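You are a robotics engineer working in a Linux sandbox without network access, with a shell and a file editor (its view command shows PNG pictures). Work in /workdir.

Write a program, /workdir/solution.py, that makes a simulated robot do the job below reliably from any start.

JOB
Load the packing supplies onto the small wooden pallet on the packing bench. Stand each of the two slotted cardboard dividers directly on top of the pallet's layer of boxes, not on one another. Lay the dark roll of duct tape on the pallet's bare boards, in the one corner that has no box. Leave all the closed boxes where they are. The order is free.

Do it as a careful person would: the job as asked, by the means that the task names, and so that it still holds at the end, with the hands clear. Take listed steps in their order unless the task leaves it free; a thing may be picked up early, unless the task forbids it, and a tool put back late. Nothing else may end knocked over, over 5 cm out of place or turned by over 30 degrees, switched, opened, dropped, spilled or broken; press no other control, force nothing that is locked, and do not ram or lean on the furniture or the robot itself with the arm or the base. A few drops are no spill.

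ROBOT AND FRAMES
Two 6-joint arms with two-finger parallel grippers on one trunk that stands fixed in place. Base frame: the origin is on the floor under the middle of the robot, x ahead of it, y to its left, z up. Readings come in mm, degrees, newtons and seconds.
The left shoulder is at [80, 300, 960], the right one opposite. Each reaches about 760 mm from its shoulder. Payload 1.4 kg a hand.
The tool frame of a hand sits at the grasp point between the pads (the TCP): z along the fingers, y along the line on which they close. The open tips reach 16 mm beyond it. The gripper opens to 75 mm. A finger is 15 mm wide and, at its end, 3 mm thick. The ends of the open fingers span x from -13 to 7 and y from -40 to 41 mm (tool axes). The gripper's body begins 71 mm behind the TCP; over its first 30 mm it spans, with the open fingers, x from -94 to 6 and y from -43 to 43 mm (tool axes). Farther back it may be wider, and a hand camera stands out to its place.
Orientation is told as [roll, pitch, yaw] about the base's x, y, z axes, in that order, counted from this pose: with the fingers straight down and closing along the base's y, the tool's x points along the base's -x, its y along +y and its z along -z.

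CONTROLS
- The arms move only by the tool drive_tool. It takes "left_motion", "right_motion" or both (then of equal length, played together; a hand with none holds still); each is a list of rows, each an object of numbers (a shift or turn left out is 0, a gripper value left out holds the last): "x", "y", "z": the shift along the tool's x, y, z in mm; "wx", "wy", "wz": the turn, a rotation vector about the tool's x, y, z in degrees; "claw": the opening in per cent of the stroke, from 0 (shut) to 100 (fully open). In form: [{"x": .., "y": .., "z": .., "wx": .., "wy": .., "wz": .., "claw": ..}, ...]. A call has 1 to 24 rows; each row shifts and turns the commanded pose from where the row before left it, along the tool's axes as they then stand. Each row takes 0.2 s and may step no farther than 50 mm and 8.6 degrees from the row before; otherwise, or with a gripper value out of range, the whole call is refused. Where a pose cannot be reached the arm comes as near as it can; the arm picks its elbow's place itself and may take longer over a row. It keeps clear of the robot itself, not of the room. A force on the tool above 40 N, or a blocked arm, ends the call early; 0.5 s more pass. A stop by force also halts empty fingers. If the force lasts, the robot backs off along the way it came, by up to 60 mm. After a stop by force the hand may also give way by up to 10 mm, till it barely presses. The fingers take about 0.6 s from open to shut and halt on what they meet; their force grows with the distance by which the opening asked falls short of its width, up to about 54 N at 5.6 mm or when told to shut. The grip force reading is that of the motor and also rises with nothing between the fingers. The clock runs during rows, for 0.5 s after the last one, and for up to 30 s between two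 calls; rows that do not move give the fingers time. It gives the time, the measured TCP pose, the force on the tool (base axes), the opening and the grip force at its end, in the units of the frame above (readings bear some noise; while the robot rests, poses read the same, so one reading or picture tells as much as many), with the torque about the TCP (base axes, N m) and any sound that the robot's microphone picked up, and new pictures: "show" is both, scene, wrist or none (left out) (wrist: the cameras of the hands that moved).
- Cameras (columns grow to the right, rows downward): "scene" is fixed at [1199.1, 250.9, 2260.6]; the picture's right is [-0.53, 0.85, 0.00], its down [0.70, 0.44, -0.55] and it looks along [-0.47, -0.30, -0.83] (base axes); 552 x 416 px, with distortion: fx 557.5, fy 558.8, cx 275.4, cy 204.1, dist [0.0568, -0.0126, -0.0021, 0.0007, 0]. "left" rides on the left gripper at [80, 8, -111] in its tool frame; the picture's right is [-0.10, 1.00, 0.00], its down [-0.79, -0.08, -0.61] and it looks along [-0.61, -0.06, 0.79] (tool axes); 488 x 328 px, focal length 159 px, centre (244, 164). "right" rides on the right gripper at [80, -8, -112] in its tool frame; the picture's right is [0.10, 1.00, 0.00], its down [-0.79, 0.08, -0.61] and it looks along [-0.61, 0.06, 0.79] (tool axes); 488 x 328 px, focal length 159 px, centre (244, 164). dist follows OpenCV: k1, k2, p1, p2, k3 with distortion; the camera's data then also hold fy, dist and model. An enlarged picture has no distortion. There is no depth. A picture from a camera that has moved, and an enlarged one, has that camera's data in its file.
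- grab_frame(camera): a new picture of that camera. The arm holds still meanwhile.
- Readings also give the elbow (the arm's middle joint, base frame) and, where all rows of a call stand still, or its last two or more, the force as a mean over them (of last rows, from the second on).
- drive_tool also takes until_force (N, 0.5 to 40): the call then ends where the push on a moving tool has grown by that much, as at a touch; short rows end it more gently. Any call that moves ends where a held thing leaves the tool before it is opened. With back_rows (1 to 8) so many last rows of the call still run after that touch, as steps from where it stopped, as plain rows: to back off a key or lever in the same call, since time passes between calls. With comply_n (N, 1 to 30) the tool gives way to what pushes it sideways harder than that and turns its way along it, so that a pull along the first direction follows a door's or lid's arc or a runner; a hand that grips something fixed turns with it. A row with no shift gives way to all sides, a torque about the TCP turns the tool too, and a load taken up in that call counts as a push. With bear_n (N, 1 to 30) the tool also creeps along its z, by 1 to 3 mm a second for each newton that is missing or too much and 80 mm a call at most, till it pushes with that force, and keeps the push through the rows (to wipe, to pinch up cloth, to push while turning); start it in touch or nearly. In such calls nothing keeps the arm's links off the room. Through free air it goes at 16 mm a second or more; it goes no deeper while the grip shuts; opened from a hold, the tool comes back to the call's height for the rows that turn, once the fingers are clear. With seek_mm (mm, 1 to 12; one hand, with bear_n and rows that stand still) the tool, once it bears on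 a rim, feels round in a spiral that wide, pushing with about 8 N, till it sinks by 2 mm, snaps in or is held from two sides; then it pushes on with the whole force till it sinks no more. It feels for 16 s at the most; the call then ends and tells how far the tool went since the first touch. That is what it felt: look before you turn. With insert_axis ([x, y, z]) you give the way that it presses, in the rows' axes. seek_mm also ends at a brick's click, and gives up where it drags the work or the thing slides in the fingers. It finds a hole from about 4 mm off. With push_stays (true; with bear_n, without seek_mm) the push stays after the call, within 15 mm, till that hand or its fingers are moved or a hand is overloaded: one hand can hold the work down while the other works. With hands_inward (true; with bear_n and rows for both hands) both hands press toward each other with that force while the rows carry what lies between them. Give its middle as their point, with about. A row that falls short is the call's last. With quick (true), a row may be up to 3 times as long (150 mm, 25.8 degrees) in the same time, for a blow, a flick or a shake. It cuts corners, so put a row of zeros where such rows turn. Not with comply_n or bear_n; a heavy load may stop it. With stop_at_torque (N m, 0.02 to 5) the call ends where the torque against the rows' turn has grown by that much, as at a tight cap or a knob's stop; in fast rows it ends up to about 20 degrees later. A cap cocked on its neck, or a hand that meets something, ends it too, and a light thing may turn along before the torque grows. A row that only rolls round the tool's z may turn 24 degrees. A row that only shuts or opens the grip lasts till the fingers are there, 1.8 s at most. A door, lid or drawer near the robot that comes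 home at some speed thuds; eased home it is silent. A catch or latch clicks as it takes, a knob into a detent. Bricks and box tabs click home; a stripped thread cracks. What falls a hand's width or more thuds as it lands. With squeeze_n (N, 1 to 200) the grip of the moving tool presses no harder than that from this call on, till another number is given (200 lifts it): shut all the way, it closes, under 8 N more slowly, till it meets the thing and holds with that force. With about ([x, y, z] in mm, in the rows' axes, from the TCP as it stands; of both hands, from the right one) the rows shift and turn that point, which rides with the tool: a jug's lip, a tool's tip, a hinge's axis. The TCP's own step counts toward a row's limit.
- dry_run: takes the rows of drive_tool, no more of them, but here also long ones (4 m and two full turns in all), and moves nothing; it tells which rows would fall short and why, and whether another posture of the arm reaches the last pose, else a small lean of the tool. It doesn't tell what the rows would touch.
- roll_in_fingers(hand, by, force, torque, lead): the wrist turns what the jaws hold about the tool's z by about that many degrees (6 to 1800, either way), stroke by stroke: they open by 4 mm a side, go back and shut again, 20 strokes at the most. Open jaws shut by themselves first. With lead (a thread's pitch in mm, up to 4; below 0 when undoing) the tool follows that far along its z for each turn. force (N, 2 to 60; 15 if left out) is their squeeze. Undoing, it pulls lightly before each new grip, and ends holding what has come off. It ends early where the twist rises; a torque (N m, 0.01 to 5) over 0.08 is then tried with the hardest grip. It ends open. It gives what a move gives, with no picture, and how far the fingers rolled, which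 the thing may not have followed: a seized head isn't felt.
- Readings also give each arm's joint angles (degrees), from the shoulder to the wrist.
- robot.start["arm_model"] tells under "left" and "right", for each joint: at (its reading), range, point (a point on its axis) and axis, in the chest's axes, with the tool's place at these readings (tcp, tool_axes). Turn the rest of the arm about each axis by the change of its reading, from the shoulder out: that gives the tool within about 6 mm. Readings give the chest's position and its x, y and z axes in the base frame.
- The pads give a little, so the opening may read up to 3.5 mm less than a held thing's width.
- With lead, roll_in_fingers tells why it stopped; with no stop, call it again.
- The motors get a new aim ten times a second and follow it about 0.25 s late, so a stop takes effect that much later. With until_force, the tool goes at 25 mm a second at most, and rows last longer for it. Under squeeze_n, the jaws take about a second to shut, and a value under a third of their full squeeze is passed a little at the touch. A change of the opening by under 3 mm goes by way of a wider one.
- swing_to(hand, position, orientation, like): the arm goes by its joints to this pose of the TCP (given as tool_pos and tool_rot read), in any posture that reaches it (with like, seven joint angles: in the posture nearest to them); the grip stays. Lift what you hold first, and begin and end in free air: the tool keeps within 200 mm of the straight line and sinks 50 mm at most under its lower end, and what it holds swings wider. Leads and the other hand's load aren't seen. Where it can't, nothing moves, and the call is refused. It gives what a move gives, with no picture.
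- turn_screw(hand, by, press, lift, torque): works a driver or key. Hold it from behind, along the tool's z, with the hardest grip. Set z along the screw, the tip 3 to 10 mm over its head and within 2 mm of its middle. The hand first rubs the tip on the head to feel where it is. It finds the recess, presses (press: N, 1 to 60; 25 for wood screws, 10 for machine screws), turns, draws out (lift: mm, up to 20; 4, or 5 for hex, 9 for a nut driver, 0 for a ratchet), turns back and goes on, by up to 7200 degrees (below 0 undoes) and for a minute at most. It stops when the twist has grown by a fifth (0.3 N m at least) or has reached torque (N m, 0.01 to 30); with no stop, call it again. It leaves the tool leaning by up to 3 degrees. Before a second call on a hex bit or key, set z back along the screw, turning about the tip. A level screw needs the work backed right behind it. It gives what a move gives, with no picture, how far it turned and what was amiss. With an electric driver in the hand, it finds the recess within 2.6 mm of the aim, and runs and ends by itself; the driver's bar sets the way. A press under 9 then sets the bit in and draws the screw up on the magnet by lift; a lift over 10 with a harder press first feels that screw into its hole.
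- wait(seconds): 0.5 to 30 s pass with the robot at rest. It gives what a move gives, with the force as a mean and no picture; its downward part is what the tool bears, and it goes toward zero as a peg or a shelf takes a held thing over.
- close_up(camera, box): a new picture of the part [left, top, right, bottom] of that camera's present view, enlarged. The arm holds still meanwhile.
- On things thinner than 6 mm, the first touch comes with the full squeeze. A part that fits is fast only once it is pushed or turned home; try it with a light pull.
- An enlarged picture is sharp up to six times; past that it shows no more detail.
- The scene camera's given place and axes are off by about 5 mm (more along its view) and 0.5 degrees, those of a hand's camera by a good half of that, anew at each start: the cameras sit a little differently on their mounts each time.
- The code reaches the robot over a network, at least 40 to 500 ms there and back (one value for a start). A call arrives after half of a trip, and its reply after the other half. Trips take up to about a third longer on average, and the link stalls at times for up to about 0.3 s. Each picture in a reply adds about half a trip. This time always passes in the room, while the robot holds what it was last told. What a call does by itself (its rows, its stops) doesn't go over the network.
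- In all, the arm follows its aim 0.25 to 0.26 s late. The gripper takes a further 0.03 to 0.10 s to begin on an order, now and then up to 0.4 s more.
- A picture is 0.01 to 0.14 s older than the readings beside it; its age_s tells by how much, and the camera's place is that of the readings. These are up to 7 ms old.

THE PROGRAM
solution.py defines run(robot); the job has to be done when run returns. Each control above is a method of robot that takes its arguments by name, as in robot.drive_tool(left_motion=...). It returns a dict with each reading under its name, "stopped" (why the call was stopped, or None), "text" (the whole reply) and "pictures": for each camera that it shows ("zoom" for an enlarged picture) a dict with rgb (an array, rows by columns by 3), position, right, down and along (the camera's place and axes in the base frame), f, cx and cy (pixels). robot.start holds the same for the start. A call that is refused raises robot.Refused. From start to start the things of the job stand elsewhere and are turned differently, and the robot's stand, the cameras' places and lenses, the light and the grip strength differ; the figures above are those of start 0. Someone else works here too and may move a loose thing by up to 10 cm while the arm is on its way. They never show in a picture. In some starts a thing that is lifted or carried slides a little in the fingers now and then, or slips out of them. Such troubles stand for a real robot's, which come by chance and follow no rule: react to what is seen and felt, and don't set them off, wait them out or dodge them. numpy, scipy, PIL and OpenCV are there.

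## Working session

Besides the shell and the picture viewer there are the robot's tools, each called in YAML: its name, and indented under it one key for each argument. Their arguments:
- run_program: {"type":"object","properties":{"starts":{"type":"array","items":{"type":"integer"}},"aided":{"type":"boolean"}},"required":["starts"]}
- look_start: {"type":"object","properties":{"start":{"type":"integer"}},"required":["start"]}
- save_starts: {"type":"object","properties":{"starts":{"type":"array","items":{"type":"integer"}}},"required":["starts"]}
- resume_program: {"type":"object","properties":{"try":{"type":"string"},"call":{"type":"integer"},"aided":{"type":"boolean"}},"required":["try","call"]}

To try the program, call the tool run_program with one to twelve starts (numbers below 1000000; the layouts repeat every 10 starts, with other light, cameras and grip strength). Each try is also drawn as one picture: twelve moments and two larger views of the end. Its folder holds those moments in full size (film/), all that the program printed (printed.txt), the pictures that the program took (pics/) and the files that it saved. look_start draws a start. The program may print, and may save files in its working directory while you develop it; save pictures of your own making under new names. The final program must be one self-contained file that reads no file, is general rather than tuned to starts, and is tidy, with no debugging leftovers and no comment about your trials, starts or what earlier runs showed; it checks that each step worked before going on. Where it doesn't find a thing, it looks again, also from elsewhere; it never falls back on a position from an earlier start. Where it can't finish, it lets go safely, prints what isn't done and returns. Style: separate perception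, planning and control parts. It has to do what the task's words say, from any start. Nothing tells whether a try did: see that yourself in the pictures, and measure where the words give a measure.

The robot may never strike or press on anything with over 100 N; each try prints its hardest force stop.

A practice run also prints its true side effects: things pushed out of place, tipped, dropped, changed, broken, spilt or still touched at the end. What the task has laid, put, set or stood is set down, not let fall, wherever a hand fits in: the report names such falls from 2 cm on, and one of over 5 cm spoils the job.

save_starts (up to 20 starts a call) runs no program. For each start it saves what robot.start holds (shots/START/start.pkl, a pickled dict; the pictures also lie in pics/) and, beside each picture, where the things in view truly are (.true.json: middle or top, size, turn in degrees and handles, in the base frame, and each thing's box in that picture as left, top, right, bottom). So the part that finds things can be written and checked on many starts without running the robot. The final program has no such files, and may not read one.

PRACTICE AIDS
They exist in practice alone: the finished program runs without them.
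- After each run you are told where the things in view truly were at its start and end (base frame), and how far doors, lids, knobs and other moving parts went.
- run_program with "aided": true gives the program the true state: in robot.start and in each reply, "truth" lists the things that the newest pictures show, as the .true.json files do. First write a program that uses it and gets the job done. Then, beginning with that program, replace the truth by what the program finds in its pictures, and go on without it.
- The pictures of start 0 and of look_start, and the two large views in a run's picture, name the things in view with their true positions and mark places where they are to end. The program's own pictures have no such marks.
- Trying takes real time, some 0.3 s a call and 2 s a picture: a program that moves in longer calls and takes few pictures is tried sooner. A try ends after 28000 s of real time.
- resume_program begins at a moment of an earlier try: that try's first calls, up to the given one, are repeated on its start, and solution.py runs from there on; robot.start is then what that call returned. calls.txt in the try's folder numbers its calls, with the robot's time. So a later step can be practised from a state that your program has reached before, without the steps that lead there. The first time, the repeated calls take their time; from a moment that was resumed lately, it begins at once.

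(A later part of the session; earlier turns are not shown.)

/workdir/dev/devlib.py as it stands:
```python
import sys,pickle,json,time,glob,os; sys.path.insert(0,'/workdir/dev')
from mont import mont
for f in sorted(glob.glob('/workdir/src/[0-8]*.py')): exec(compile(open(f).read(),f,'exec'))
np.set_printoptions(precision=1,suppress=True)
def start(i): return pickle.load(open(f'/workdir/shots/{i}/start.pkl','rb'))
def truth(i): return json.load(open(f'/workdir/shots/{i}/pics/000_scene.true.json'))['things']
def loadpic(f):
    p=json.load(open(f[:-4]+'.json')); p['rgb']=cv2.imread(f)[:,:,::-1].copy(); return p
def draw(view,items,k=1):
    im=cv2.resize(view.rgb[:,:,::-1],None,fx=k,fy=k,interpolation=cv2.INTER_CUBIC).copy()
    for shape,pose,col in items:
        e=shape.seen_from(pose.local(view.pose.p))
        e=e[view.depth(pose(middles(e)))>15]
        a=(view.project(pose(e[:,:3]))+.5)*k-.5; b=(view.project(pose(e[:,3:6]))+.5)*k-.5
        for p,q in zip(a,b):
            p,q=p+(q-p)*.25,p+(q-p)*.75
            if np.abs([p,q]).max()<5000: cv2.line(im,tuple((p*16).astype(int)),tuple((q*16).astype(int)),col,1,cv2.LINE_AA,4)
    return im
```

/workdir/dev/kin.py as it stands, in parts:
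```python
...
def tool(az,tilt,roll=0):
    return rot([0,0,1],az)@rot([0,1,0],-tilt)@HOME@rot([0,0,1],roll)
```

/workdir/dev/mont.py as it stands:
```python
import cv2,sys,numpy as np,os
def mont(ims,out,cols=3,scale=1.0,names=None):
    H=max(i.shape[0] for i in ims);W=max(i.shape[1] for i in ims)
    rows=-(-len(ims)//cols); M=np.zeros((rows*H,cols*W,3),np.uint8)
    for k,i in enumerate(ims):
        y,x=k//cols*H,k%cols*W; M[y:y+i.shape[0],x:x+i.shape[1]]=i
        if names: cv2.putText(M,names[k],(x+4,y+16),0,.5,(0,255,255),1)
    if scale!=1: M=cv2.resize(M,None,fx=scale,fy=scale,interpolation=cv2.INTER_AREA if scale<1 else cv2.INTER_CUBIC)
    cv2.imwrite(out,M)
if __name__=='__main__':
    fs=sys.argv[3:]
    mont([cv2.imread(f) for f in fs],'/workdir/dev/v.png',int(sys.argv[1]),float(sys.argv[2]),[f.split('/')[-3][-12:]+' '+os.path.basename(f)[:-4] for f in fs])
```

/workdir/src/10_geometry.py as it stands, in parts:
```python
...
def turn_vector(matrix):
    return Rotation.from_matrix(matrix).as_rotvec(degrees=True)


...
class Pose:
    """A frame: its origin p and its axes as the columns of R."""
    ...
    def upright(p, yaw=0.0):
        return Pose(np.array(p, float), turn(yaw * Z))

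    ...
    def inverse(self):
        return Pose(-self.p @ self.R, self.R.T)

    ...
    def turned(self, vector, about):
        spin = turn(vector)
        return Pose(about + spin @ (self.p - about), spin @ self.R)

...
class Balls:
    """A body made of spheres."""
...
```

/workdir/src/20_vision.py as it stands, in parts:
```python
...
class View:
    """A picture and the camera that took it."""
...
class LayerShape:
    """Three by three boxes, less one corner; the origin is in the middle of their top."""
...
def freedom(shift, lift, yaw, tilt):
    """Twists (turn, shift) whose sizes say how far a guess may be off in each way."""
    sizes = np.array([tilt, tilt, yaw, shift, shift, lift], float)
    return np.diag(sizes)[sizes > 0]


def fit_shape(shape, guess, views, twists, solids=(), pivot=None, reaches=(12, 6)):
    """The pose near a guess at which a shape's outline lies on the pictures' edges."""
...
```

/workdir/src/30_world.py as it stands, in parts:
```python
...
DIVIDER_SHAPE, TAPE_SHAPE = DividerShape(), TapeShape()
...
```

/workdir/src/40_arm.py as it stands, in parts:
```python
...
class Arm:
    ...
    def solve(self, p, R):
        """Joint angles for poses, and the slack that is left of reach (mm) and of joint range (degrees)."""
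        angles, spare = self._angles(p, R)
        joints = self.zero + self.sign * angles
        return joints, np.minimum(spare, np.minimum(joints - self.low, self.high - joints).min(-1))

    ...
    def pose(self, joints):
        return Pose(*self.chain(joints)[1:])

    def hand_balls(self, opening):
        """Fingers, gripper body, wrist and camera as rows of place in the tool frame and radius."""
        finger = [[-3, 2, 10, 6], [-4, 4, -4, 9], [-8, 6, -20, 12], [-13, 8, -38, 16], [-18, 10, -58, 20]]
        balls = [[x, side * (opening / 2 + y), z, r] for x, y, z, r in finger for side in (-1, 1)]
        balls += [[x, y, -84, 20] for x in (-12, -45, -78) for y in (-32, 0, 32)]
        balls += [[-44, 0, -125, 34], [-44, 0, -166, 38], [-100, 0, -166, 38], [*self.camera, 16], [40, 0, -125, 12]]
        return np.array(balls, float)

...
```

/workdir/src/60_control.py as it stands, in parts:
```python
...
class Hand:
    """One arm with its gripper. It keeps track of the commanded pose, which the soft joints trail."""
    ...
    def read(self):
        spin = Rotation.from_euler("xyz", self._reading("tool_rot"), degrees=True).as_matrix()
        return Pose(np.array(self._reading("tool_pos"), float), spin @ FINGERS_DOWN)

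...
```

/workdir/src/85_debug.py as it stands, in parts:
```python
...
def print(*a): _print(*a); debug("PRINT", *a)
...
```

```bash
cd /workdir && for s in 1 4 5; do echo == $s; head -24 runs/006_start$s/debug.txt | cut -c1-170; done
```

```text
== 1
route right [ 259. -537. 1240.]
route left [ 263.  419. 1168.] [ 259.  538. 1240.]
route right [ 349. -276. 1280.]
sight 0 right <[ 617.5 -240.  1112.6] yaw 1.9 tilt 5.6 s 0.89 n 100> tcp in thing [-250.2  -33.5  191.2] spin [-1.4 -5.5  1.9]
route right [ 259. -537. 1240.]
pallet [ 601.5 -244.2 1088.8] -0.04 (-1, 1)
search DividerShape [ 512.3  237.1 1030.4] 0.68 <[ 515.   237.7 1033. ] yaw 0.0 tilt 0.3 s 0.73 n 72>
search TapeShape [719.9 271.  988.1] 0.91 <[721.  271.5 990.4] yaw -0.0 tilt 0.1 s 0.87 n 79>
plan divider [ 515.   237.7 1033. ] right [-52. -41. 118.] pitch 95.00 [ 601.4 -384.2 1088.8] -0.04
route right [ 323.  -59. 1194.] [ 347.  197. 1180.]
sight 1 right <[ 484.1  234.9 1024.2] yaw 1.0 tilt 4.8 s 0.36 n 62> tcp in thing [-147.7  -47.3  149.9] spin [-1.5  4.9  1.1]
PRINT the divider is not where it was
route right [ 342. -131. 1191.] [ 259. -537. 1240.]
search DividerShape [ 512.2  237.1 1030.4] 0.67 <[ 514.8  237.7 1032.9] yaw 0.0 tilt 0.3 s 0.73 n 72>
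search TapeShape [719.9 271.  988.1] 0.91 <[721.  271.5 990.5] yaw 0.0 tilt 0.1 s 0.87 n 79>
plan divider [ 514.8  237.7 1032.9] right [-52. -41. 118.] pitch 95.00 [ 601.4 -384.2 1088.8] -0.04
route right [ 322.  -59. 1195.] [ 347.  197. 1180.]
sight 2 right <[ 484.4  234.2 1024.2] yaw 0.8 tilt 4.7 s 0.36 n 62> tcp in thing [-147.1  -45.5  149.2] spin [-1.6  4.8  0.9]
PRINT the divider is not where it was
route right [ 342. -130. 1190.] [ 259. -537. 1240.]
search DividerShape [ 512.3  237.1 1030.5] 0.68 <[ 515.1  237.8 1033.2] yaw -0.0 tilt 0.3 s 0.73 n 72>
search TapeShape [719.9 271.  988.1] 0.91 <[721.  271.5 990.4] yaw -0.0 tilt 0.1 s 0.87 n 79>
plan divider [ 515.1  237.8 1033.2] right [-52. -41. 118.] pitch 95.00 [ 601.4 -384.2 1088.8] -0.04
route right [ 323.  -59. 1194.] [ 347.  197. 1180.]
== 4
route right [ 259. -537. 1240.]
route left [ 271.  435. 1162.] [ 259.  537. 1240.]
route right [ 350. -300. 1280.]
sight 0 right <[ 571.  -301.4 1074.6] yaw 1.0 tilt 1.9 s 0.93 n 178> tcp in thing [-218.1   -2.1  208.3] spin [-1.7 -0.7  1.5]
route right [ 259. -537. 1240.]
pallet [ 568.3 -300.9 1071.7] -0.55 (-1, 1)
search DividerShape [ 484.   181.4 1014. ] 0.66 <[ 485.9  181.9 1016.6] yaw -0.7 tilt 0.2 s 0.72 n 75>
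search TapeShape [696.9 212.8 971.9] 0.91 <[697.5 212.9 973.2] yaw 0.0 tilt 0.1 s 0.86 n 79>
plan divider [ 485.9  181.9 1016.6] right [-40. -41. 118.] pitch 85.00 [ 566.9 -440.9 1071.7] -0.55
route right [ 300. -102. 1181.] [ 318.  142. 1164.]
sight 1 right <[ 472.   178.1 1015.6] yaw 0.4 tilt 1.1 s 0.66 n 76> tcp in thing [-157.   -40.1  147.4] spin [-0.8  1.   1. ]
sight 2 right <[ 477.4  178.1 1018.6] yaw 0.4 tilt 0.7 s 0.50 n 111> tcp in thing [-115.9  -38.3  116.1] spin [ 0.2 -0.5 -0. ]
PRINT the divider is not where it was
route right [ 301. -272. 1212.] [ 259. -537. 1240.]
search DividerShape [ 484.   181.4 1013.9] 0.67 <[ 485.9  181.9 1016.7] yaw -0.7 tilt 0.2 s 0.73 n 75>
search TapeShape [696.9 212.8 971.9] 0.91 <[697.4 212.9 973.2] yaw 0.0 tilt 0.1 s 0.85 n 79>
plan divider [ 485.9  181.9 1016.7] right [-40. -41. 118.] pitch 85.00 [ 566.9 -440.9 1071.7] -0.55
route right [ 300. -101. 1181.] [ 318.  142. 1164.]
sight 3 right <[ 472.1  178.6 1015.8] yaw 0.4 tilt 1.2 s 0.61 n 76> tcp in thing [-156.6  -39.5  148.2] spin [-0.8  1.1  1.1]
sight 4 right <[ 477.6  177.9 1018.8] yaw 0.4 tilt 0.8 s 0.49 n 110> tcp in thing [-116.   -38.6  119. ] spin [ 0.2 -0.6 -0. ]
PRINT the divider is not where it was
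route right [ 269. -473. 1222.] [ 259. -537. 1240.]
search DividerShape [ 484.   181.4 1013.9] 0.67 <[ 485.9  181.9 1016.6] yaw -0.7 tilt 0.2 s 0.73 n 75>
search TapeShape [696.9 212.8 971.9] 0.91 <[697.4 212.8 973. ] yaw -0.0 tilt 0.1 s 0.86 n 79>
== 5
route right [ 261. -458. 1075.] [ 259. -538. 1240.]
route left [ 259.  537. 1240.]
route right [ 350. -295. 1280.]
sight 0 right <[ 645.  -296.  1025.8] yaw -0.3 tilt 4.6 s 0.94 n 182> tcp in thing [-315.5    8.3  231.2] spin [ 1.4  4.4 -0.3]
route right [ 259. -538. 1240.]
pallet [ 663.6 -300.1 1049.3] 0.01 (-1, 1)
search DividerShape [572.3 180.6 990.7] 0.69 <[570.3 181.1 993.7] yaw 0.2 tilt 0.2 s 0.71 n 77>
search DividerShape [615.1 221.2 987.9] 0.48 <[613.3 221.7 988.1] yaw -89.9 tilt 0.3 s 0.22 n 26>
search TapeShape [787.8 199.  939.8] 0.95 <[781.8 200.4 948.1] yaw 0.0 tilt 0.3 s 0.85 n 75>
plan divider [570.3 181.1 993.7] right [-40. -41. 118.] pitch 90.00 [ 663.6 -440.1 1049.3] 0.01
route right [ 404.  139. 1142.]
sight 1 right <[580.1 175.8 990.9] yaw 0.7 tilt 2.3 s 0.78 n 72> tcp in thing [-183.4  -42.4  146.6] spin [-1.4  1.7  0.6]
sight 2 right <[585.  176.  994.8] yaw 0.3 tilt 0.8 s 0.70 n 84> tcp in thing [-114.9  -35.7  120. ] spin [ 0.4  0.4 -0.4]
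sight 3 right <[586.3 175.1 995.1] yaw -0.1 tilt 0.7 s 0.68 n 56> tcp in thing [-40.9 -42.1 118.6] spin [ 0.2  0.4 -0.4]
grip miss [-0.9 -1.1  0.6] [-0.5 -0.3  0.3]
TRUE ([570.0, 180.0, 1085.0], -90.0, 0) ([570.0, 179.0, 935.0], -90.0, 0)
grip 0.60 53.80
sight 4 right <[ 587.5  172.4 1019. ] yaw -0.2 tilt 0.8 s 0.82 n 25> tcp in thing [-40.9 -41.6 118. ] spin [-0.3 -0.4  0. ]
held 0.60 0.81
route right [ 483.   -6. 1268.] [ 623. -482. 1199.]
sight 5 right <[ 659.  -435.1 1073. ] yaw -0.4 tilt 1.6 s 0.91 n 25> tcp in thing [-40.7 -41.6 118.6] spin [-0.1  0.1 -0.2]
held 0.60 1.63
hover <[ 651.6 -441.6 1073.1] yaw 0.0 tilt 2.9 s 0.79 n 63> [ 659.  -435.1 1073. ]
sight 6 right <[ 671.9 -440.8 1058.1] yaw -0.2 tilt 0.4 s 0.87 n 25> tcp in thing [-40.2 -41.  118.8] spin [-0.1  0.3 -0.4]
```

```bash
cd /workdir && python3 dev/mont.py 3 1.0 runs/006_start13/pics/014_zoom.png runs/006_start1/sight01.png runs/006_start4/sight02.png runs/006_start13/sight09.png runs/006_start5/sight13.png runs/006_start4/sight01.png; ls runs/006_start5/*.png; grep -n sight runs/006_start5/debug.txt | tail -8 | cut -c1-170
```

```text
runs/006_start5/film.png
runs/006_start5/sight00.png
runs/006_start5/sight01.png
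runs/006_start5/sight02.png
runs/006_start5/sight03.png
runs/006_start5/sight04.png
runs/006_start5/sight05.png
runs/006_start5/sight06.png
runs/006_start5/sight07.png
runs/006_start5/sight08.png
runs/006_start5/sight09.png
runs/006_start5/sight10.png
runs/006_start5/sight11.png
runs/006_start5/sight12.png
runs/006_start5/sight13.png
runs/006_start5/sight14.png
runs/006_start5/sight15.png
runs/006_start5/sight16.png
runs/006_start5/sight17.png
runs/006_start5/sight18.png
runs/006_start5/sight19.png
runs/006_start5/sight20.png
runs/006_start5/sight21.png
47:sight 14 right <[ 717.3 -161.4 1075.9] yaw -0.9 tilt 1.1 s 0.79 n 52> tcp in thing [-38.5 -40.5 119.6] spin [ 0.4 -0.2 -0.5]
50:sight 15 right <[ 732.5 -165.9 1056.4] yaw 0.3 tilt 0.9 s 0.77 n 50> tcp in thing [-39.7 -42.5 118.4] spin [-0.4  0.8  0.5]
61:sight 16 left <[777.2 198.2 958.5] yaw -0.2 tilt 1.9 s 0.11 n 60> tcp in thing [-71.5 -17.  145.3] spin [ 0.1 -1.5 -0.2]
69:sight 17 left <[798.9 189.7 977. ] yaw -1.6 tilt 8.5 s 0.14 n 68> tcp in thing [-79.9 -18.2 134.6] spin [-1.9 -8.1 -1.7]
77:sight 18 left <[777.6 200.8 950.5] yaw -1.8 tilt 3.3 s 0.08 n 60> tcp in thing [-75.1 -15.4 149.7] spin [ 3.1 -0.6 -1.8]
85:sight 19 left <[775.4 197.1 946.6] yaw -0.3 tilt 2.1 s 0.08 n 60> tcp in thing [-81.3 -19.6 149.3] spin [-0.9  2.2 -0.3]
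93:sight 20 left <[776.6 199.  948.1] yaw -1.1 tilt 1.4 s 0.07 n 60> tcp in thing [-74.8 -19.9 148.9] spin [ 1.2  0.7 -1.1]
101:sight 21 left <[778.4 197.1 957.1] yaw 0.3 tilt 2.1 s 0.09 n 62> tcp in thing [-75.6 -19.1 144.6] spin [-1.  -1.7  0.3]
```

View /workdir/dev/v.png

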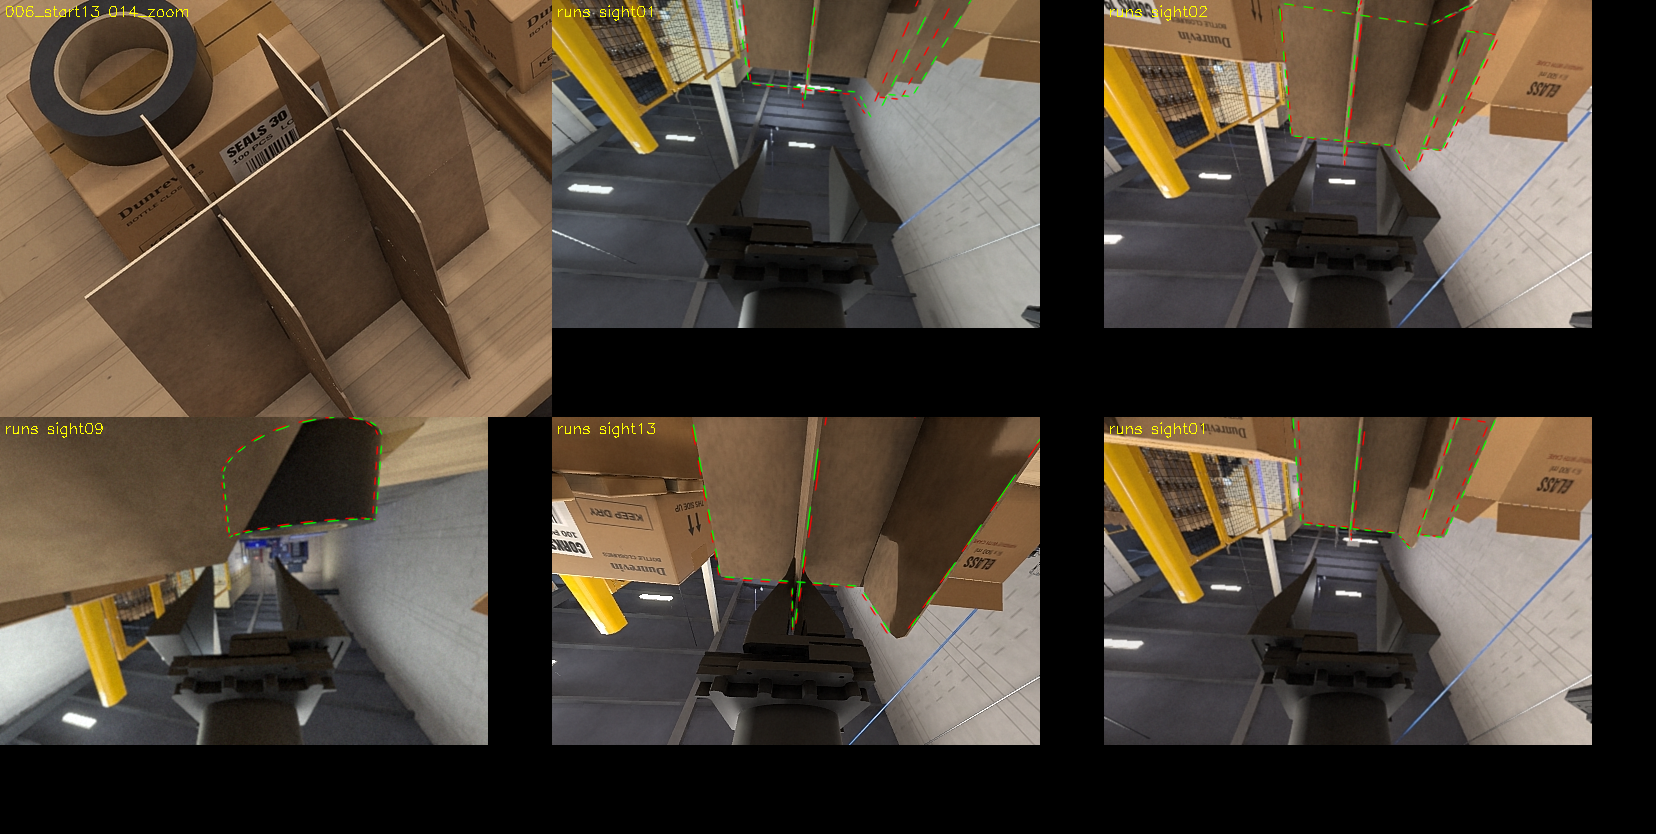

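```bash
cd /workdir && python3 dev/mont.py 2 1.6 runs/006_start5/sight16.png runs/006_start5/sight17.png runs/006_start4/sight1[4-5].png; grep -n "sight\|plan\|TRUE\|hover\|down\|grip" runs/006_start4/debug.txt | tail -24 | cut -c1-190; sed -n 56,62p runs/006_start5/debug.txt | cut -c1-190
```

```text
79:grip 0.70 55.80
80:sight 19 right <[527.8 254.7 895.2] yaw -4.2 tilt 1.1 s 0.79 n 26> tcp in thing [-40.6 -39.7 113.2] spin [ 0.  -0.4  0.7]
83:sight 20 right <[ 608.5 -164.8 1089.7] yaw -0.7 tilt 8.1 s 0.80 n 26> tcp in thing [-39.5 -40.6 117.7] spin [-0.3  7.2 -0. ]
85:hover <[ 613.9 -157.1 1087.4] yaw 0.2 tilt 8.6 s 0.81 n 67> [ 608.5 -164.8 1089.7]
86:sight 21 right <[ 622.5 -167.6 1081.3] yaw 0.6 tilt 0.9 s 0.79 n 26> tcp in thing [-39.6 -39.3 118.4] spin [-0.9  0.1  1.1]
88:hover <[ 633.1 -160.3 1078.6] yaw -0.5 tilt 0.2 s 0.78 n 67> [ 629.7 -163.4 1078.2]
89:down True [ 578.6 -207.  1201.4] [ 578.7 -206.1 1192.7] [ 630.4 -161.3 1080.6] [ 629.6 -161.5 1071.7]
90:TRUE ([558.0, -445.0, 1145.0], -90.0, 0) ([616.0, -164.0, 1150.0], -90.0, 1)
95:plan tape [697.4 212.9 973.1] left [-12.6 -43.8  44.8] pitch 56.00 [ 436.2 -101.6  961.7] -35.55
97:sight 22 left <[693.7 204.  997. ] yaw 0.0 tilt 5.8 s 0.92 n 154> tcp in thing [-69.9 -16.5 121.7] spin [-2.7 -5.1 -0.1]
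98:sight 23 left <[681.3 210.1 992.9] yaw 0.4 tilt 0.1 s 0.85 n 154> tcp in thing [-30.3 -40.1  79.8] spin [-0.2 -0.1  0.4]
99:sight 24 left <[681.4 211.1 992.6] yaw 0.2 tilt 0.5 s 0.89 n 60> tcp in thing [-12.8 -44.9  68.4] spin [ 0.1  0.5 -0.1]
100:sight 25 left <[682.1 211.2 994. ] yaw 0.3 tilt 0.4 s 0.92 n 60> tcp in thing [-11.  -44.4  37. ] spin [-0.  -0.4  0. ]
101:sight 26 left <[681.5 211.6 994.4] yaw 0.4 tilt 0.2 s 0.91 n 60> tcp in thing [-12.3 -44.3  45.5] spin [ 0.  -0.   0.1]
102:grip miss [ 0.3 -0.5  0.7] [-0.1 -0.2 -0.1]
103:TRUE ([684.0, 214.0, 994.0], 73.0, 0)
104:grip 20.50 55.50
105:sight 27 left <[ 681.6  212.9 1019.6] yaw -0.7 tilt 0.8 s 0.86 n 60> tcp in thing [-14.2 -44.7  45.7] spin [ 0.2 -0.3 -1.1]
108:sight 28 left <[426.8 -94.7 985.1] yaw -35.2 tilt 2.4 s 0.78 n 60> tcp in thing [-13.8 -44.9  45.5] spin [-0.1 -0.2  0.5]
110:hover <[419.2 -99.2 984. ] yaw -34.5 tilt 2.6 s 0.12 n 56> [426.8 -94.7 985.1]
111:sight 29 left <[ 435.3 -110.2  983.9] yaw -36.0 tilt 2.3 s 0.79 n 60> tcp in thing [-13.9 -44.9  45.2] spin [-0.   0.2 -0.1]
113:hover <[ 432.6 -110.5  988.6] yaw -36.4 tilt 2.5 s 0.10 n 48> [ 435.3 -110.2  983.9]
114:down True [ 396.7 -137.2 1029.7] [ 402.6 -123.1  988.5] [ 434.7 -110.5  984. ] [ 436.2 -101.6  961.7]
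115:TRUE ([446.0, -98.0, 988.0], 34.0, 4)
search DividerShape [ 666.9 -442.8 1049.6] 0.82 <[ 666.2 -441.4 1051.2] yaw -0.0 tilt 0.1 s 0.84 n 65>
search DividerShape [ 726.5 -162.7 1048.2] 0.82 <[ 725.2 -161.1 1051.1] yaw -0.1 tilt 0.2 s 0.83 n 69>
search TapeShape [787.6 199.  939.9] 0.95 <[781.1 200.6 949.3] yaw -0.0 tilt 0.5 s 0.86 n 79>
plan tape [781.1 200.6 949.3] left [ -7.6 -44.2  48.8] pitch 76.00 [ 529.6 -102.1  939.3] -29.99
route left [ 700.  177. 1092.]
sight 16 left <[777.2 198.2 958.5] yaw -0.2 tilt 1.9 s 0.11 n 60> tcp in thing [-71.5 -17.  145.3] spin [ 0.1 -1.5 -0.2]
PRINT the tape is not where it was
```

View /workdir/dev/v.png

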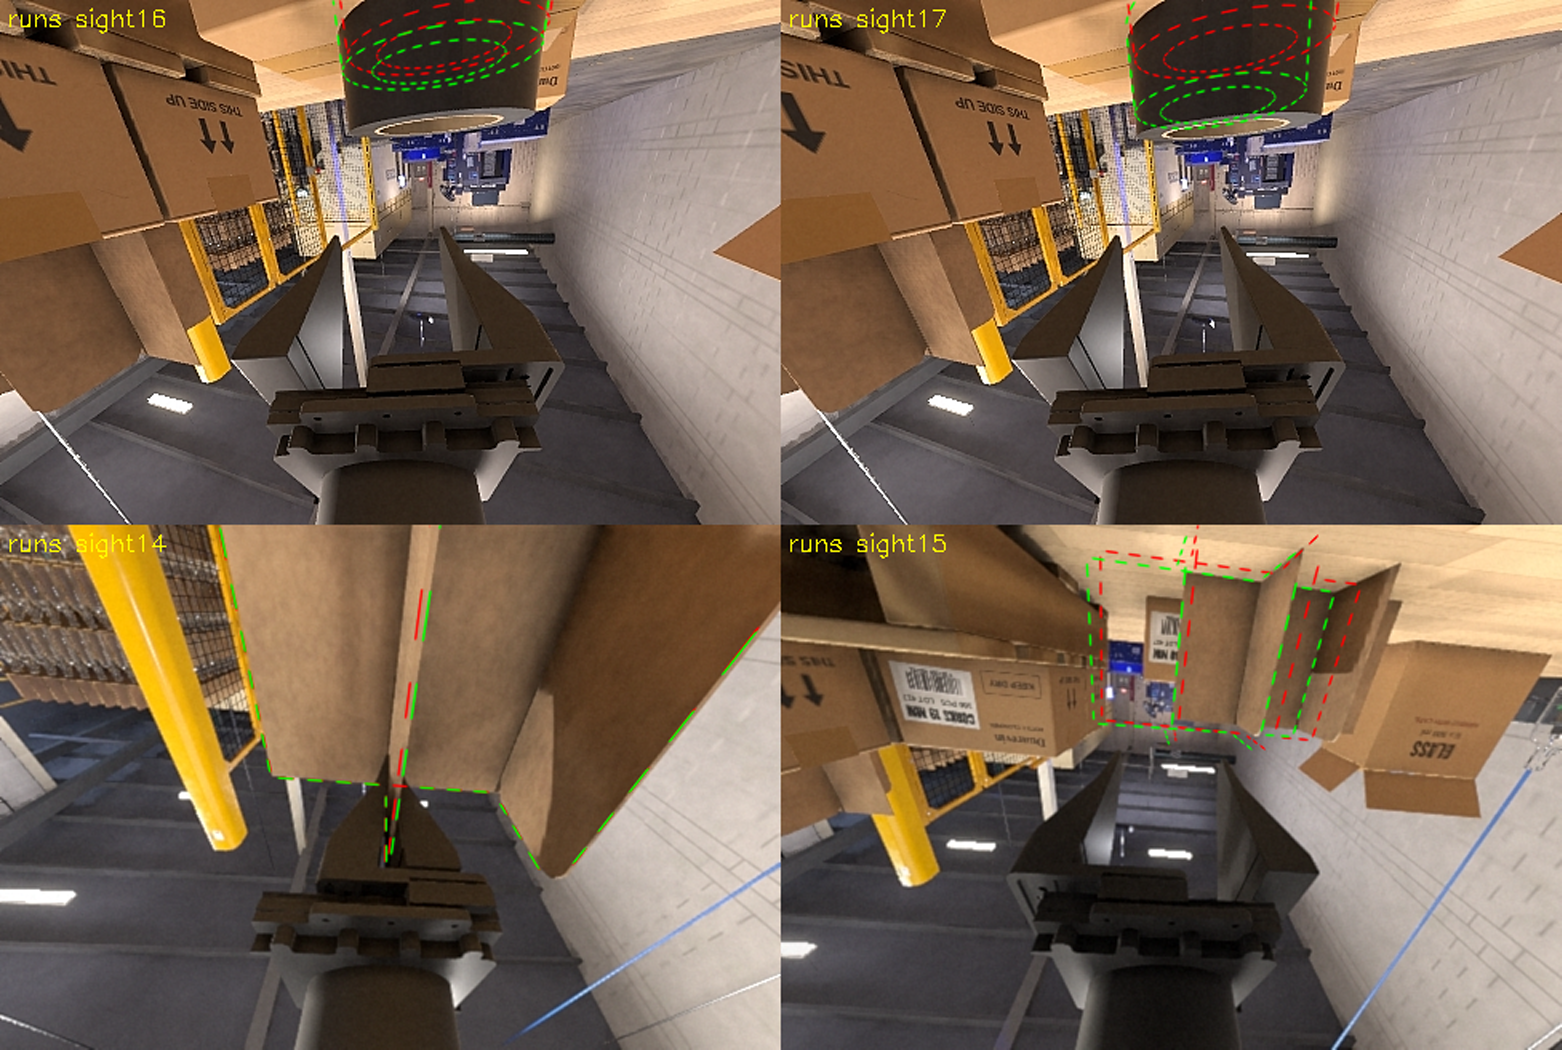

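```bash
cd /workdir && cat runs/006_start4/pics/010_right.json; ls runs/006_start4/pics | grep -c true; ls runs/006_start4/pics | sed -n 1,400p | grep png | tr '\n' ' '; python3 - <<'E'
import pickle
s=pickle.load(open('/workdir/shots/4/start.pkl','rb'))
print(s.keys()); print(s['arm_model']['right'])
E
```

```text
{"position": [214.5, -309.0, 1269.8], "right": [-0.0486, 0.9949, -0.0882], "down": [-0.109, 0.0825, 0.9906], "along": [0.9929, 0.0578, 0.1044], "f": 158.8, "cx": 244.0, "cy": 164.0, "age_s": 0.026}0
000_left.png 000_right.png 000_scene.png 005_scene.png 006_zoom.png 007_zoom.png 010_right.png 011_zoom.png 013_scene.png 014_zoom.png 015_zoom.png 020_right.png 021_zoom.png 025_right.png 026_zoom.png 031_scene.png 032_zoom.png 033_zoom.png 038_right.png 039_zoom.png 043_right.png 044_zoom.png 049_scene.png 050_zoom.png 051_zoom.png 056_right.png 057_zoom.png 061_right.png 062_zoom.png 067_scene.png 068_zoom.png 069_zoom.png 074_right.png 075_zoom.png 079_right.png 080_zoom.png 085_scene.png 086_zoom.png 087_zoom.png 092_right.png 093_zoom.png 096_right.png 097_zoom.png 101_right.png 102_zoom.png 103_zoom.png 106_right.png 107_zoom.png 111_right.png 112_zoom.png 117_right.png 118_zoom.png 123_zoom.png 129_scene.png 130_zoom.png 131_zoom.png 132_zoom.png 137_right.png 138_zoom.png 141_scene.png 142_zoom.png 143_zoom.png 144_zoom.png 149_right.png 150_zoom.png 153_right.png 154_zoom.png 157_right.png 158_zoom.png 163_right.png 167_right.png 168_zoom.png 172_right.png 173_zoom.png 178_zoom.png 184_scene.png 185_zoom.png 186_zoom.png 187_zoom.png 191_left.png 192_zoom.png 196_left.png 197_zoom.png 199_left.png 200_zoom.png 203_left.png 204_zoom.png 207_left.png 208_zoom.png 209_zoom.png 213_left.png 214_zoom.png 218_left.png 219_zoom.png 220_zoom.png 224_left.png 225_zoom.png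 226_zoom.png 231_zoom.png dict_keys(['stopped', 'text', 'time_s', 'left_tool_pos', 'left_tool_rot', 'left_contact_force', 'left_ft_torque', 'left_opening', 'left_finger_force', 'left_joint angles', 'left_elbow', 'right_tool_pos', 'right_tool_rot', 'right_contact_force', 'right_ft_torque', 'right_opening', 'right_finger_force', 'right_joint angles', 'right_elbow', 'chest position', 'chest axes', 'pictures', 'arm_model'])
{'at': [-36.23, 1.34, 0.0, 90.74, 87.53, 90.32, -35.94], 'range': [[-148.0, 173.0], [-88.0, 118.0], [0.0, 0.0], [2.0, 175.0], [-88.0, 88.0], [2.0, 178.0], [-118.0, 118.0]], 'point': [[60.0, -300.0, -40.9], [76.1, -311.8, 0.0], [76.1, -311.8, 0.0], [81.1, -315.4, 263.9], [280.4, -461.4, 315.0], [312.6, -485.1, 241.3], [280.9, -462.0, 205.7]], 'axis': [[0.0, 0.0, 1.0], [0.591, 0.8067, 0.0], [0.0, 0.0, 0.0], [0.591, 0.8067, 0.0], [0.591, 0.8067, 0.0], [-0.8067, 0.591, -0.0067], [0.0021, -0.0085, -1.0]], 'slides': [False, False, False, False, False, False, False], 'tcp': [237.1, -462.9, 74.6], 'tool_axes': [[-1.0, 0.005, -0.0021], [0.005, 1.0, -0.0085], [0.0021, -0.0085, -1.0]]}
```

```bash
cd /workdir && cat > dev/e3.py <<'E'
exec(open('/workdir/dev/devlib.py').read())
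debug=lambda *a:None
import re
def mount(s,side):
    rd=dict(s); h=Hand(type('R',(),{'start':s})(),side,rd)
    return h, h.read.inverse()@View(s['pictures'][side]).pose
def multi(shape,guess,views,solids,pivot):
    best=None
    right=views[0].pose.R[:,0]
    for a in (0,-7,7,-14,14):
        for b in (0,-6,6):
            g=guess.turned(a*right+b*Z,views[0].pose.p)
            g=Pose(g.p,guess.R)
            f=fit_shape(shape,g,views[:1],freedom(6,6,3.5,3.5),solids,pivot,reaches=(14,7))
            if best is None or f.support>best.support: best=f
    return fit_shape(shape,best.pose,views,freedom(4,4,2,2),solids,pivot,reaches=(6,))
for run,i in (('005_start0',0),('006_start1',1),('006_start2',2),('006_start4',4),('006_start5',5),('006_start13',13)):
    s=start(i); T=truth(i)
    top=[t for t in T if t['name']=='pallet stack'][0]['top']
    tape=[t for t in truth(i%10) if t['name']=='duct tape'][0]['centre']
    items={'layer':(LayerShape((-1,1)),Pose.upright(top)),'div':(DIVIDER_SHAPE,Pose.upright([top[0]-90,top[1]+480,1010])),'low':(DIVIDER_SHAPE,Pose.upright([top[0]-90,top[1]+479,860])),'tape':(TAPE_SHAPE,Pose.upright([*tape[:2],970]))}
    fs=sorted(glob.glob(f'runs/{run}/pics/*_right.png')+glob.glob(f'runs/{run}/pics/*_left.png'))
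    print('==',run); seen=[]
    for f in fs[2:]:
        side='right' if 'right' in f else 'left'
        h,m=mount(s,side); v=View(loadpic(f)); tool=v.pose@m.inverse()
        if any(np.linalg.norm(tool.p-p)<15 for p in seen): continue
        seen.append(tool.p)
        if side=='left': k='tape'
        elif tool.p[2]>1270: k='layer'
        elif tool.p[1]>100 and tool.p[2]>1080: k='div'
        elif tool.p[1]>100: k='low'
        else: continue
        if side=='left' and tool.p[1]<100: continue
        n=int(os.path.basename(f)[:3]); z=f'runs/{run}/pics/{n+1:03d}_zoom.png'
        views=[v]
        if os.path.exists(z) and np.linalg.norm(View(loadpic(z)).pose.p-v.pose.p)<3: views.append(View(loadpic(z)))
        balls=h.arm.hand_balls(60)[:-2]
        shape,tp=items[k]
        fit=multi(shape,tp,views,[Balls(tool(balls[:,:3]),balls[:,3])],tool.p)
        fp=fit.pose
        true=tp@fp.inverse()@tool
        dq=h.arm.solve(true.p,true.R)[0]-h.arm.solve(tool.p,tool.R)[0]
        print(os.path.basename(f),k,f'{fit.support:.2f}',tool.p,'dp',true.p-tool.p,'dr',turn_vector(true.R@tool.R.T),'dq',dq*h.arm.sign,'q',h.arm.solve(tool.p,tool.R)[0].round())
E
python3 dev/e3.py
```

```text
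== 005_start0
010_right.png layer 0.92 [ 348.2 -293.2 1281.5] dp [-1.6 -1.4  0.4] dr [ 2.7  0.2 -2. ] dq [-1.1  0.1 -0.6  0.6  0.6  2.8] q [ 2. -7. 49. 80. 90. -0.]
020_right.png div 0.59 [ 357.6  138.  1164.7] dp [-1.8 -0.1 -4.2] dr [ 2.6 -0.7 -0.4] dq [ 0.2 -1.1  3.5 -4.1 -0.6  1. ] q [ 73.  27.  66.  13. 163.  16.]
024_right.png div 0.56 [ 408.5  141.  1135.8] dp [-4.9  2.1 -4.5] dr [ 2.6 -0.6 -0.4] dq [ 0.6 -0.7  2.8 -3.2 -0.9  1.7] q [ 67.  31.  67.   6. 156.  10.]
029_right.png div 0.72 [ 483.6  137.8 1132.5] dp [-5.7  2.9 -5.3] dr [2.3 0.2 0.2] dq [ 0.5 -1.1  2.8 -1.3 -0.1  2.6] q [ 59.  40.  53.   7. 149.   6.]
040_right.png div 0.72 [ 485.5  135.1 1160.9] dp [ -6.2   4.3 -33.3] dr [ 2.9 -0.2 -0.1] dq [  0.7  -3.4  13.8 -10.6  -0.6   2.8] q [ 59.  42.  44.  15. 148.   5.]
076_right.png low 0.68 [ 356.4  138.7 1017.5] dp [ 1.4 -3.1 -1.2] dr [ 2.2 -0.2 -0.2] dq [-0.3 -1.   2.3 -2.5  0.3  1. ] q [ 72.  30.  88.   2. 161.  29.]
080_right.png low 0.74 [404.3 143.1 980.2] dp [-1.8 -0.9 -2.9] dr [ 2.5 -0.3 -0.2] dq [ 0.1 -0.6  2.  -2.2  0.   1.9] q [ 67.  37.  87.  -9. 155.  21.]
084_right.png low 0.66 [480.8 138.9 982.2] dp [-3.1  1.1 -3.6] dr [ 2.5 -0.1 -1. ] dq [ 0.3  0.   0.7 -0.3 -0.9  3.1] q [ 59.  44.  76. -11. 148.  14.]
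094_right.png low 0.64 [ 483.1  138.4 1002.3] dp [ -4.5  -0.3 -23.5] dr [ 3.6 -0.3  1.3] dq [-0.  -0.8  7.6 -8.4  1.8  2. ] q [ 59.  43.  72.  -5. 148.  14.]
128_left.png tape 0.90 [ 648.8  139.5 1116.8] dp [-4.6  1.2 -2.3] dr [ 2.5 -0.7  0.9] dq [-0.9 -1.6  3.  -1.3  2.6  1.8] q [14. 32. 58. 22. 85. -2.]
131_left.png tape 0.92 [ 701.4  114.  1055.9] dp [-3.8  2.  -3.3] dr [ 2.6 -0.9  1.2] dq [-0.7 -2.1  4.5 -2.3  2.8  1.8] q [14. 48. 44. 20. 82. -1.]
134_left.png tape 0.92 [ 720.8  105.8 1041.3] dp [-3.6  2.2 -3.4] dr [ 2.5 -1.   1.1] dq [-0.6 -3.1  6.6 -3.6  2.6  1.9] q [14. 56. 34. 22. 82. -0.]
139_left.png tape 0.85 [ 720.1  106.4 1014.6] dp [-3.6  1.8 -4.9] dr [ 2.6 -0.8  1.1] dq [-0.7 -2.1  4.8 -2.7  2.7  1.8] q [15. 54. 42. 16. 83.  0.]
== 006_start1
010_right.png layer 0.50 [ 350.9 -276.4 1280.8] dp [39.  12.9 57.4] dr [ 2.2 -0.7 -0.5] dq [  1.6  19.9 -34.9  14.2  -0.7   2.9] q [ 5. -7. 49. 79. 90.  0.]
019_right.png div 0.35 [ 348.3  189.5 1187.5] dp [19.3 -9.1 -2.6] dr [ 0.6 -1.8 -1.2] dq [-2.2  0.2  2.6 -7.5  1.6 -3.7] q [ 76.  39.  60. -32. 166. -22.]
== 006_start2
010_right.png layer 0.89 [ 347.6 -270.5 1280.9] dp [  3.6  -3.5 -17.8] dr [ 3.8  5.5 -3.4] dq [-2.2  2.6 -1.   3.5  1.4  4.2] q [ 6. -7. 49. 80. 90.  0.]
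019_right.png div 0.34 [ 351.9  187.4 1185.6] dp [ 9.5 -2.9 -0.3] dr [2.1 3.3 2.5] dq [-1.6 -3.2 -1.4 20.6  2.9 17.8] q [ 76.  39.  61. -34. 166. -23.]
024_right.png div 0.57 [ 387.3  191.2 1134.1] dp [ 14.9   3.1 -21.6] dr [-0.3  0.7 -0.4] dq [-1.4  2.6 -0.8  0.9  0.9  2.3] q [ 72.  41.  64. -26. 161. -13.]
027_right.png div 0.84 [ 451.6  184.  1149.4] dp [ 14.1   2.2 -23. ] dr [-0.6  2.2  0.8] dq [-1.5  1.6 -0.7  5.   2.   4.9] q [ 65.  46.  54. -24. 155. -12.]
044_right.png div 0.43 [ 452.6  185.7 1179.2] dp [15.6  3.5 17.8] dr [0.4 1.6 0.1] dq [ -1.4  12.8 -31.1  22.8   1.    4.6] q [ 66.  49.  45. -21. 156. -16.]
076_right.png low 0.45 [ 352.9  191.5 1036.2] dp [ 19.  -13.4   0. ] dr [-1.1  0.8 -0.4] dq [-2.5 -1.5  2.4 -1.9  2.  -2.4] q [ 75.  42.  64.  17. 163.  32.]
080_right.png low 0.77 [387.  201.9 996.3] dp [ 15.6  -9.5 -19.8] dr [-0.8  1.2 -0.5] dq [-2.   0.7  2.2 -1.7  1.8  0.1] q [ 71.  47.  67.   2. 158.  25.]
084_right.png low 0.49 [463.5 198.1 996.4] dp [14.  -6.  -3.3] dr [-1.   2.4 -0.4] dq [-1.7  2.  -5.5  7.5  1.8  2.3] q [ 64.  54.  56.  -1. 152.  18.]
106_right.png low 0.42 [ 465.9  194.9 1024.6] dp [12.2 -3.  23. ] dr [-1.4 -0.8 -1.9] dq [ -0.9   3.8 -11.4   6.7  -1.4  -2.1] q [ 63.  53.  52.   3. 153.  16.]
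142_left.png tape 0.91 [ 660.2  209.5 1133.7] dp [-6.7 -1.4  2.5] dr [ 2.5 -0.9  0.2] dq [-0.9 -2.3  3.4 -1.5  2.   2. ] q [ 7. 32. 53. 26. 85. -2.]
146_left.png tape 0.86 [ 723.1  192.2 1052.8] dp [-4.6 -5.3  0.7] dr [ 2.6 -1.2  2.9] dq [-1.9 -2.7  5.3 -3.3  5.5  0.8] q [ 7. 49. 43. 20. 82. -1.]
150_left.png tape 0.90 [ 742.2  190.4 1027.2] dp [-5.6 -3.8  0.2] dr [ 2.6 -1.1  1.4] dq [-1.3 -4.6  9.  -5.   3.5  1.4] q [ 7. 59. 29. 25. 83.  0.]
155_left.png tape 0.87 [ 741.2  191.2 1010.6] dp [-5.2 -2.9 -0.7] dr [ 2.6 -0.9  1.2] dq [-1.2 -2.7  5.4 -3.   3.3  1.6] q [ 7. 55. 41. 16. 83. -0.]
== 006_start4
010_right.png layer 0.93 [ 350.7 -300.6 1279. ] dp [-8.3 -1.2 -1.7] dr [ 1.7  0.7 -1. ] dq [-1.  -0.9  0.3  1.3  1.   1.4] q [ 0. -7. 50. 79. 90. -0.]
020_right.png div 0.66 [ 318.1  138.7 1164.5] dp [-4.4  1.4 -8.1] dr [ 0.6 -0.8 -0.4] dq [ 0.7 -0.7  3.9 -5.  -1.2 -1. ] q [ 78.  27.  64.  23. 168.  23.]
025_right.png div 0.50 [ 361.1  138.7 1132. ] dp [-6.4  3.4 -7.1] dr [ 0.4 -0.4 -0.4] dq [ 1.   0.3  1.5 -1.8 -1.3  0.5] q [ 72.  27.  72.  10. 161.  17.]
101_right.png div 0.67 [ 437.4  138.  1134.5] dp [-6.9  1.3 -8.1] dr [0.2 0.2 0.6] dq [ 0.7 -1.1  3.3 -1.7 -0.   0.6] q [ 64.  33.  65.   3. 153.   9.]
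106_right.png div 0.72 [ 438.   137.4 1160.6] dp [ -7.5   2.2 -34.4] dr [0.2 0.2 0.1] dq [ 0.9 -1.8 10.3 -7.7 -0.7  1. ] q [ 64.  34.  57.  10. 153.   9.]
137_right.png low 0.32 [ 315.8  138.4 1014.4] dp [-27.2  -8.1 -40.3] dr [0.5 1.5 4.6] dq [  2.6  -4.1  15.1 -12.6   2.4  -1.6] q [ 77.  31.  80.  30. 161.  49.]
149_right.png low 0.54 [ 370.3  227.3 1017.7] dp [21.3 22.9 10.5] dr [ 2.4 -4.8 -0.2] dq [ -1.3  21.8 -39.5   2.2   3.2 -12.1] q [ 75.  62.  58. -59. 169. -28.]
153_right.png low 0.49 [403.1 226.8 983.1] dp [15.8 25.8 27.9] dr [ 1.2 -1.5  1.7] dq [ -0.8   7.5 -19.9  10.4   2.7  -0.5] q [ 72.  65.  58. -52. 166. -20.]
157_right.png low 0.33 [484.8 219.1 985.5] dp [ -8.  -12.7 -26. ] dr [ 1.  -0.6  1.4] dq [  0.   -3.4  13.6 -10.7   1.4   0.7] q [ 64.  71.  45. -41. 157. -14.]
163_right.png low 0.48 [ 486.1  219.5 1009. ] dp [13.3 -0.4 23.9] dr [-0.4  0.2  3.2] dq [-1.6 -2.9 -0.6  6.2  4.6  2.4] q [ 64.  69.  42. -35. 157. -14.]
191_left.png tape 0.92 [ 612.6  193.4 1114.4] dp [ -0.2  13.3 -20.8] dr [ 2.9  5.  -7. ] dq [ 2.7  5.9 -8.8  9.3 -6.5  7.6] q [10. 31. 50. 43. 86. -3.]
196_left.png tape 0.86 [ 650.7  170.3 1072.5] dp [  1.3   5.1 -22.8] dr [ 2.8  5.2 -2.1] dq [ 0.7  5.1 -7.3  8.1 -1.4  3. ] q [11. 34. 60. 25. 85. -1.]
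199_left.png tape 0.89 [ 668.8  166.6 1060.8] dp [ -0.3   3.9 -22.4] dr [ 2.7  4.6 -3. ] dq [ 0.7  4.6 -6.5  7.4 -2.2  3.5] q [11. 38. 55. 25. 85. -1.]
203_left.png tape 0.93 [ 670.4  167.  1030.7] dp [  0.5   3.4 -23.7] dr [ 2.7  5.1 -2.2] dq [ 0.5  5.  -7.2  7.9 -1.3  2.9] q [11. 39. 60. 21. 86. -1.]
== 006_start5
010_right.png layer 0.94 [ 348.3 -292.7 1279.7] dp [-3.5  0.1 20.8] dr [-1.4 -4.4  0.3] dq [ 1.  -0.4 -3.  -0.9 -1.3 -1. ] q [ 2. -8. 50. 79. 90.  0.]
022_right.png div 0.52 [ 402.7  134.7 1143.2] dp [-16.5   2.7  -2.4] dr [ 1.8 -2.3 -0.8] dq [  2.2  -0.4   4.8 -11.5  -2.9  -4.9] q [ 68.  28.  76. -13. 159.   2.]
027_right.png div 0.70 [ 471.9  138.5 1114.5] dp [-16.6   6.5  14.6] dr [ 1.1 -2.1 -0.7] dq [ 2.3 -0.6  0.3 -4.  -2.9 -2.6] q [ 60.  36.  69. -11. 149.   3.]
031_right.png div 0.60 [ 546.7  132.4 1112.7] dp [-12.9  10.6  18.8] dr [ 2.1 -3.7  1. ] dq [ 1.7 -1.6  2.9 -7.4 -0.8 -2.9] q [ 53.  48.  48.  -2. 143.   2.]
037_right.png div 0.60 [ 547.4  132.5 1136.8] dp [-13.1   9.6  -5.8] dr [ 0.8 -2.4  2.9] dq [  1.3  -5.3  13.7 -12.5   1.5  -2.6] q [ 53.  51.  37.   7. 143.   2.]
071_right.png low 0.72 [409.6 135.9 992.1] dp [-11.9   2.1  12.4] dr [ 1.1 -2.3 -0.1] dq [ 1.6 -1.1  2.  -6.1 -2.1 -3.5] q [ 67.  36.  92. -23. 157.  14.]
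076_right.png low 0.78 [467.4 138.9 966.7] dp [-14.3   4.4  12.7] dr [ 1.  -3.   0.1] dq [ 1.9 -1.2  2.9 -7.2 -2.2 -3.6] q [ 61.  43.  84. -23. 149.  12.]
079_right.png low 0.53 [543.8 132.5 962.9] dp [-5.2 18.2 17.8] dr [ 3.5 -6.  -4.3] dq [ 2.5  4.4 -5.9 -7.5 -7.2 -3.2] q [ 53.  53.  68. -17. 143.  10.]
100_right.png low 0.59 [543.2 134.2 986.9] dp [-9.3  3.4 -6.9] dr [ 2.4 -4.2 -1.7] dq [  1.5   0.3   5.6 -11.9  -3.6  -2. ] q [ 53.  51.  65. -10. 141.   9.]
141_left.png tape 0.94 [ 700.1  181.  1100.6] dp [  4.8   4.  -16.7] dr [ 0.   3.4 -1.2] dq [ 1.   3.  -4.1  4.5 -2.3  0.1] q [ 9. 36. 63.  4. 84. -1.]
== 006_start13
010_right.png layer 0.95 [ 347.9 -279.5 1281. ] dp [ 5.7 -2.9 -8.9] dr [ 0.9  2.6 -1.7] dq [-0.7  2.  -1.1  1.6 -0.4  1.5] q [ 4. -7. 49. 79. 90. -0.]
028_right.png low 0.23 [ 328.3  176.5 1020.4] dp [ -0.2 -22.   -9.7] dr [-1.6 -1.1 -5. ] dq [ 0.3 -0.7  2.9  1.5 -5.4  2.8] q [ 74.  29.  87.   3. 148.  25.]
032_right.png low 0.30 [369.1 199.8 989.3] dp [  7.  -26.6  -5.8] dr [-1.1 -0.2  2.2] dq [-2.3 -4.9  9.7 -6.3  4.  -3.3] q [ 70.  36.  85. -10. 142.  19.]
036_right.png low 0.41 [442.9 215.5 990.8] dp [16.3  2.6 16.2] dr [ 0.9 -1.3  2.9] dq [-1.9 -0.  -1.8 -1.6  4.4 -2.9] q [ 63.  46.  68.  -6. 136.  16.]
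046_right.png low 0.40 [ 445.6  214.5 1009.6] dp [ 5.8 -7.7 -7.8] dr [0.1 0.5 2. ] dq [-1.4 -2.   5.3 -3.9  3.4 -1.1] q [ 63.  47.  62.   2. 137.  15.]
091_left.png tape 0.78 [ 649.4  226.  1117.7] dp [-3.8 11.3 -1.9] dr [ 0.5  1.3 -5. ] dq [ 2.6  0.7 -1.8  3.1 -6.6  3.9] q [ 6. 32. 54. 30. 84. -3.]
095_left.png tape 0.43 [ 706.6  211.3 1054.3] dp [-1.8  1.5 -2.8] dr [0.4 0.9 0.7] dq [-0.1  0.1 -0.3  1.2  0.9 -0.1] q [ 6. 45. 48. 22. 83. -3.]
```

```bash
cd /workdir && python3 - <<'E'
import cv2,numpy as np,sys
sys.path.insert(0,'dev')
from mont import mont
fs=['runs/006_start1/pics/019_right.png','runs/006_start2/pics/019_right.png','runs/006_start4/pics/025_right.png','runs/006_start2/pics/076_right.png']
ims=[cv2.resize(cv2.imread(f)[:190,150:430],None,fx=3,fy=3,interpolation=cv2.INTER_CUBIC) for f in fs]
mont(ims,'dev/v.png',2)
E
```

```text
(no output)
```

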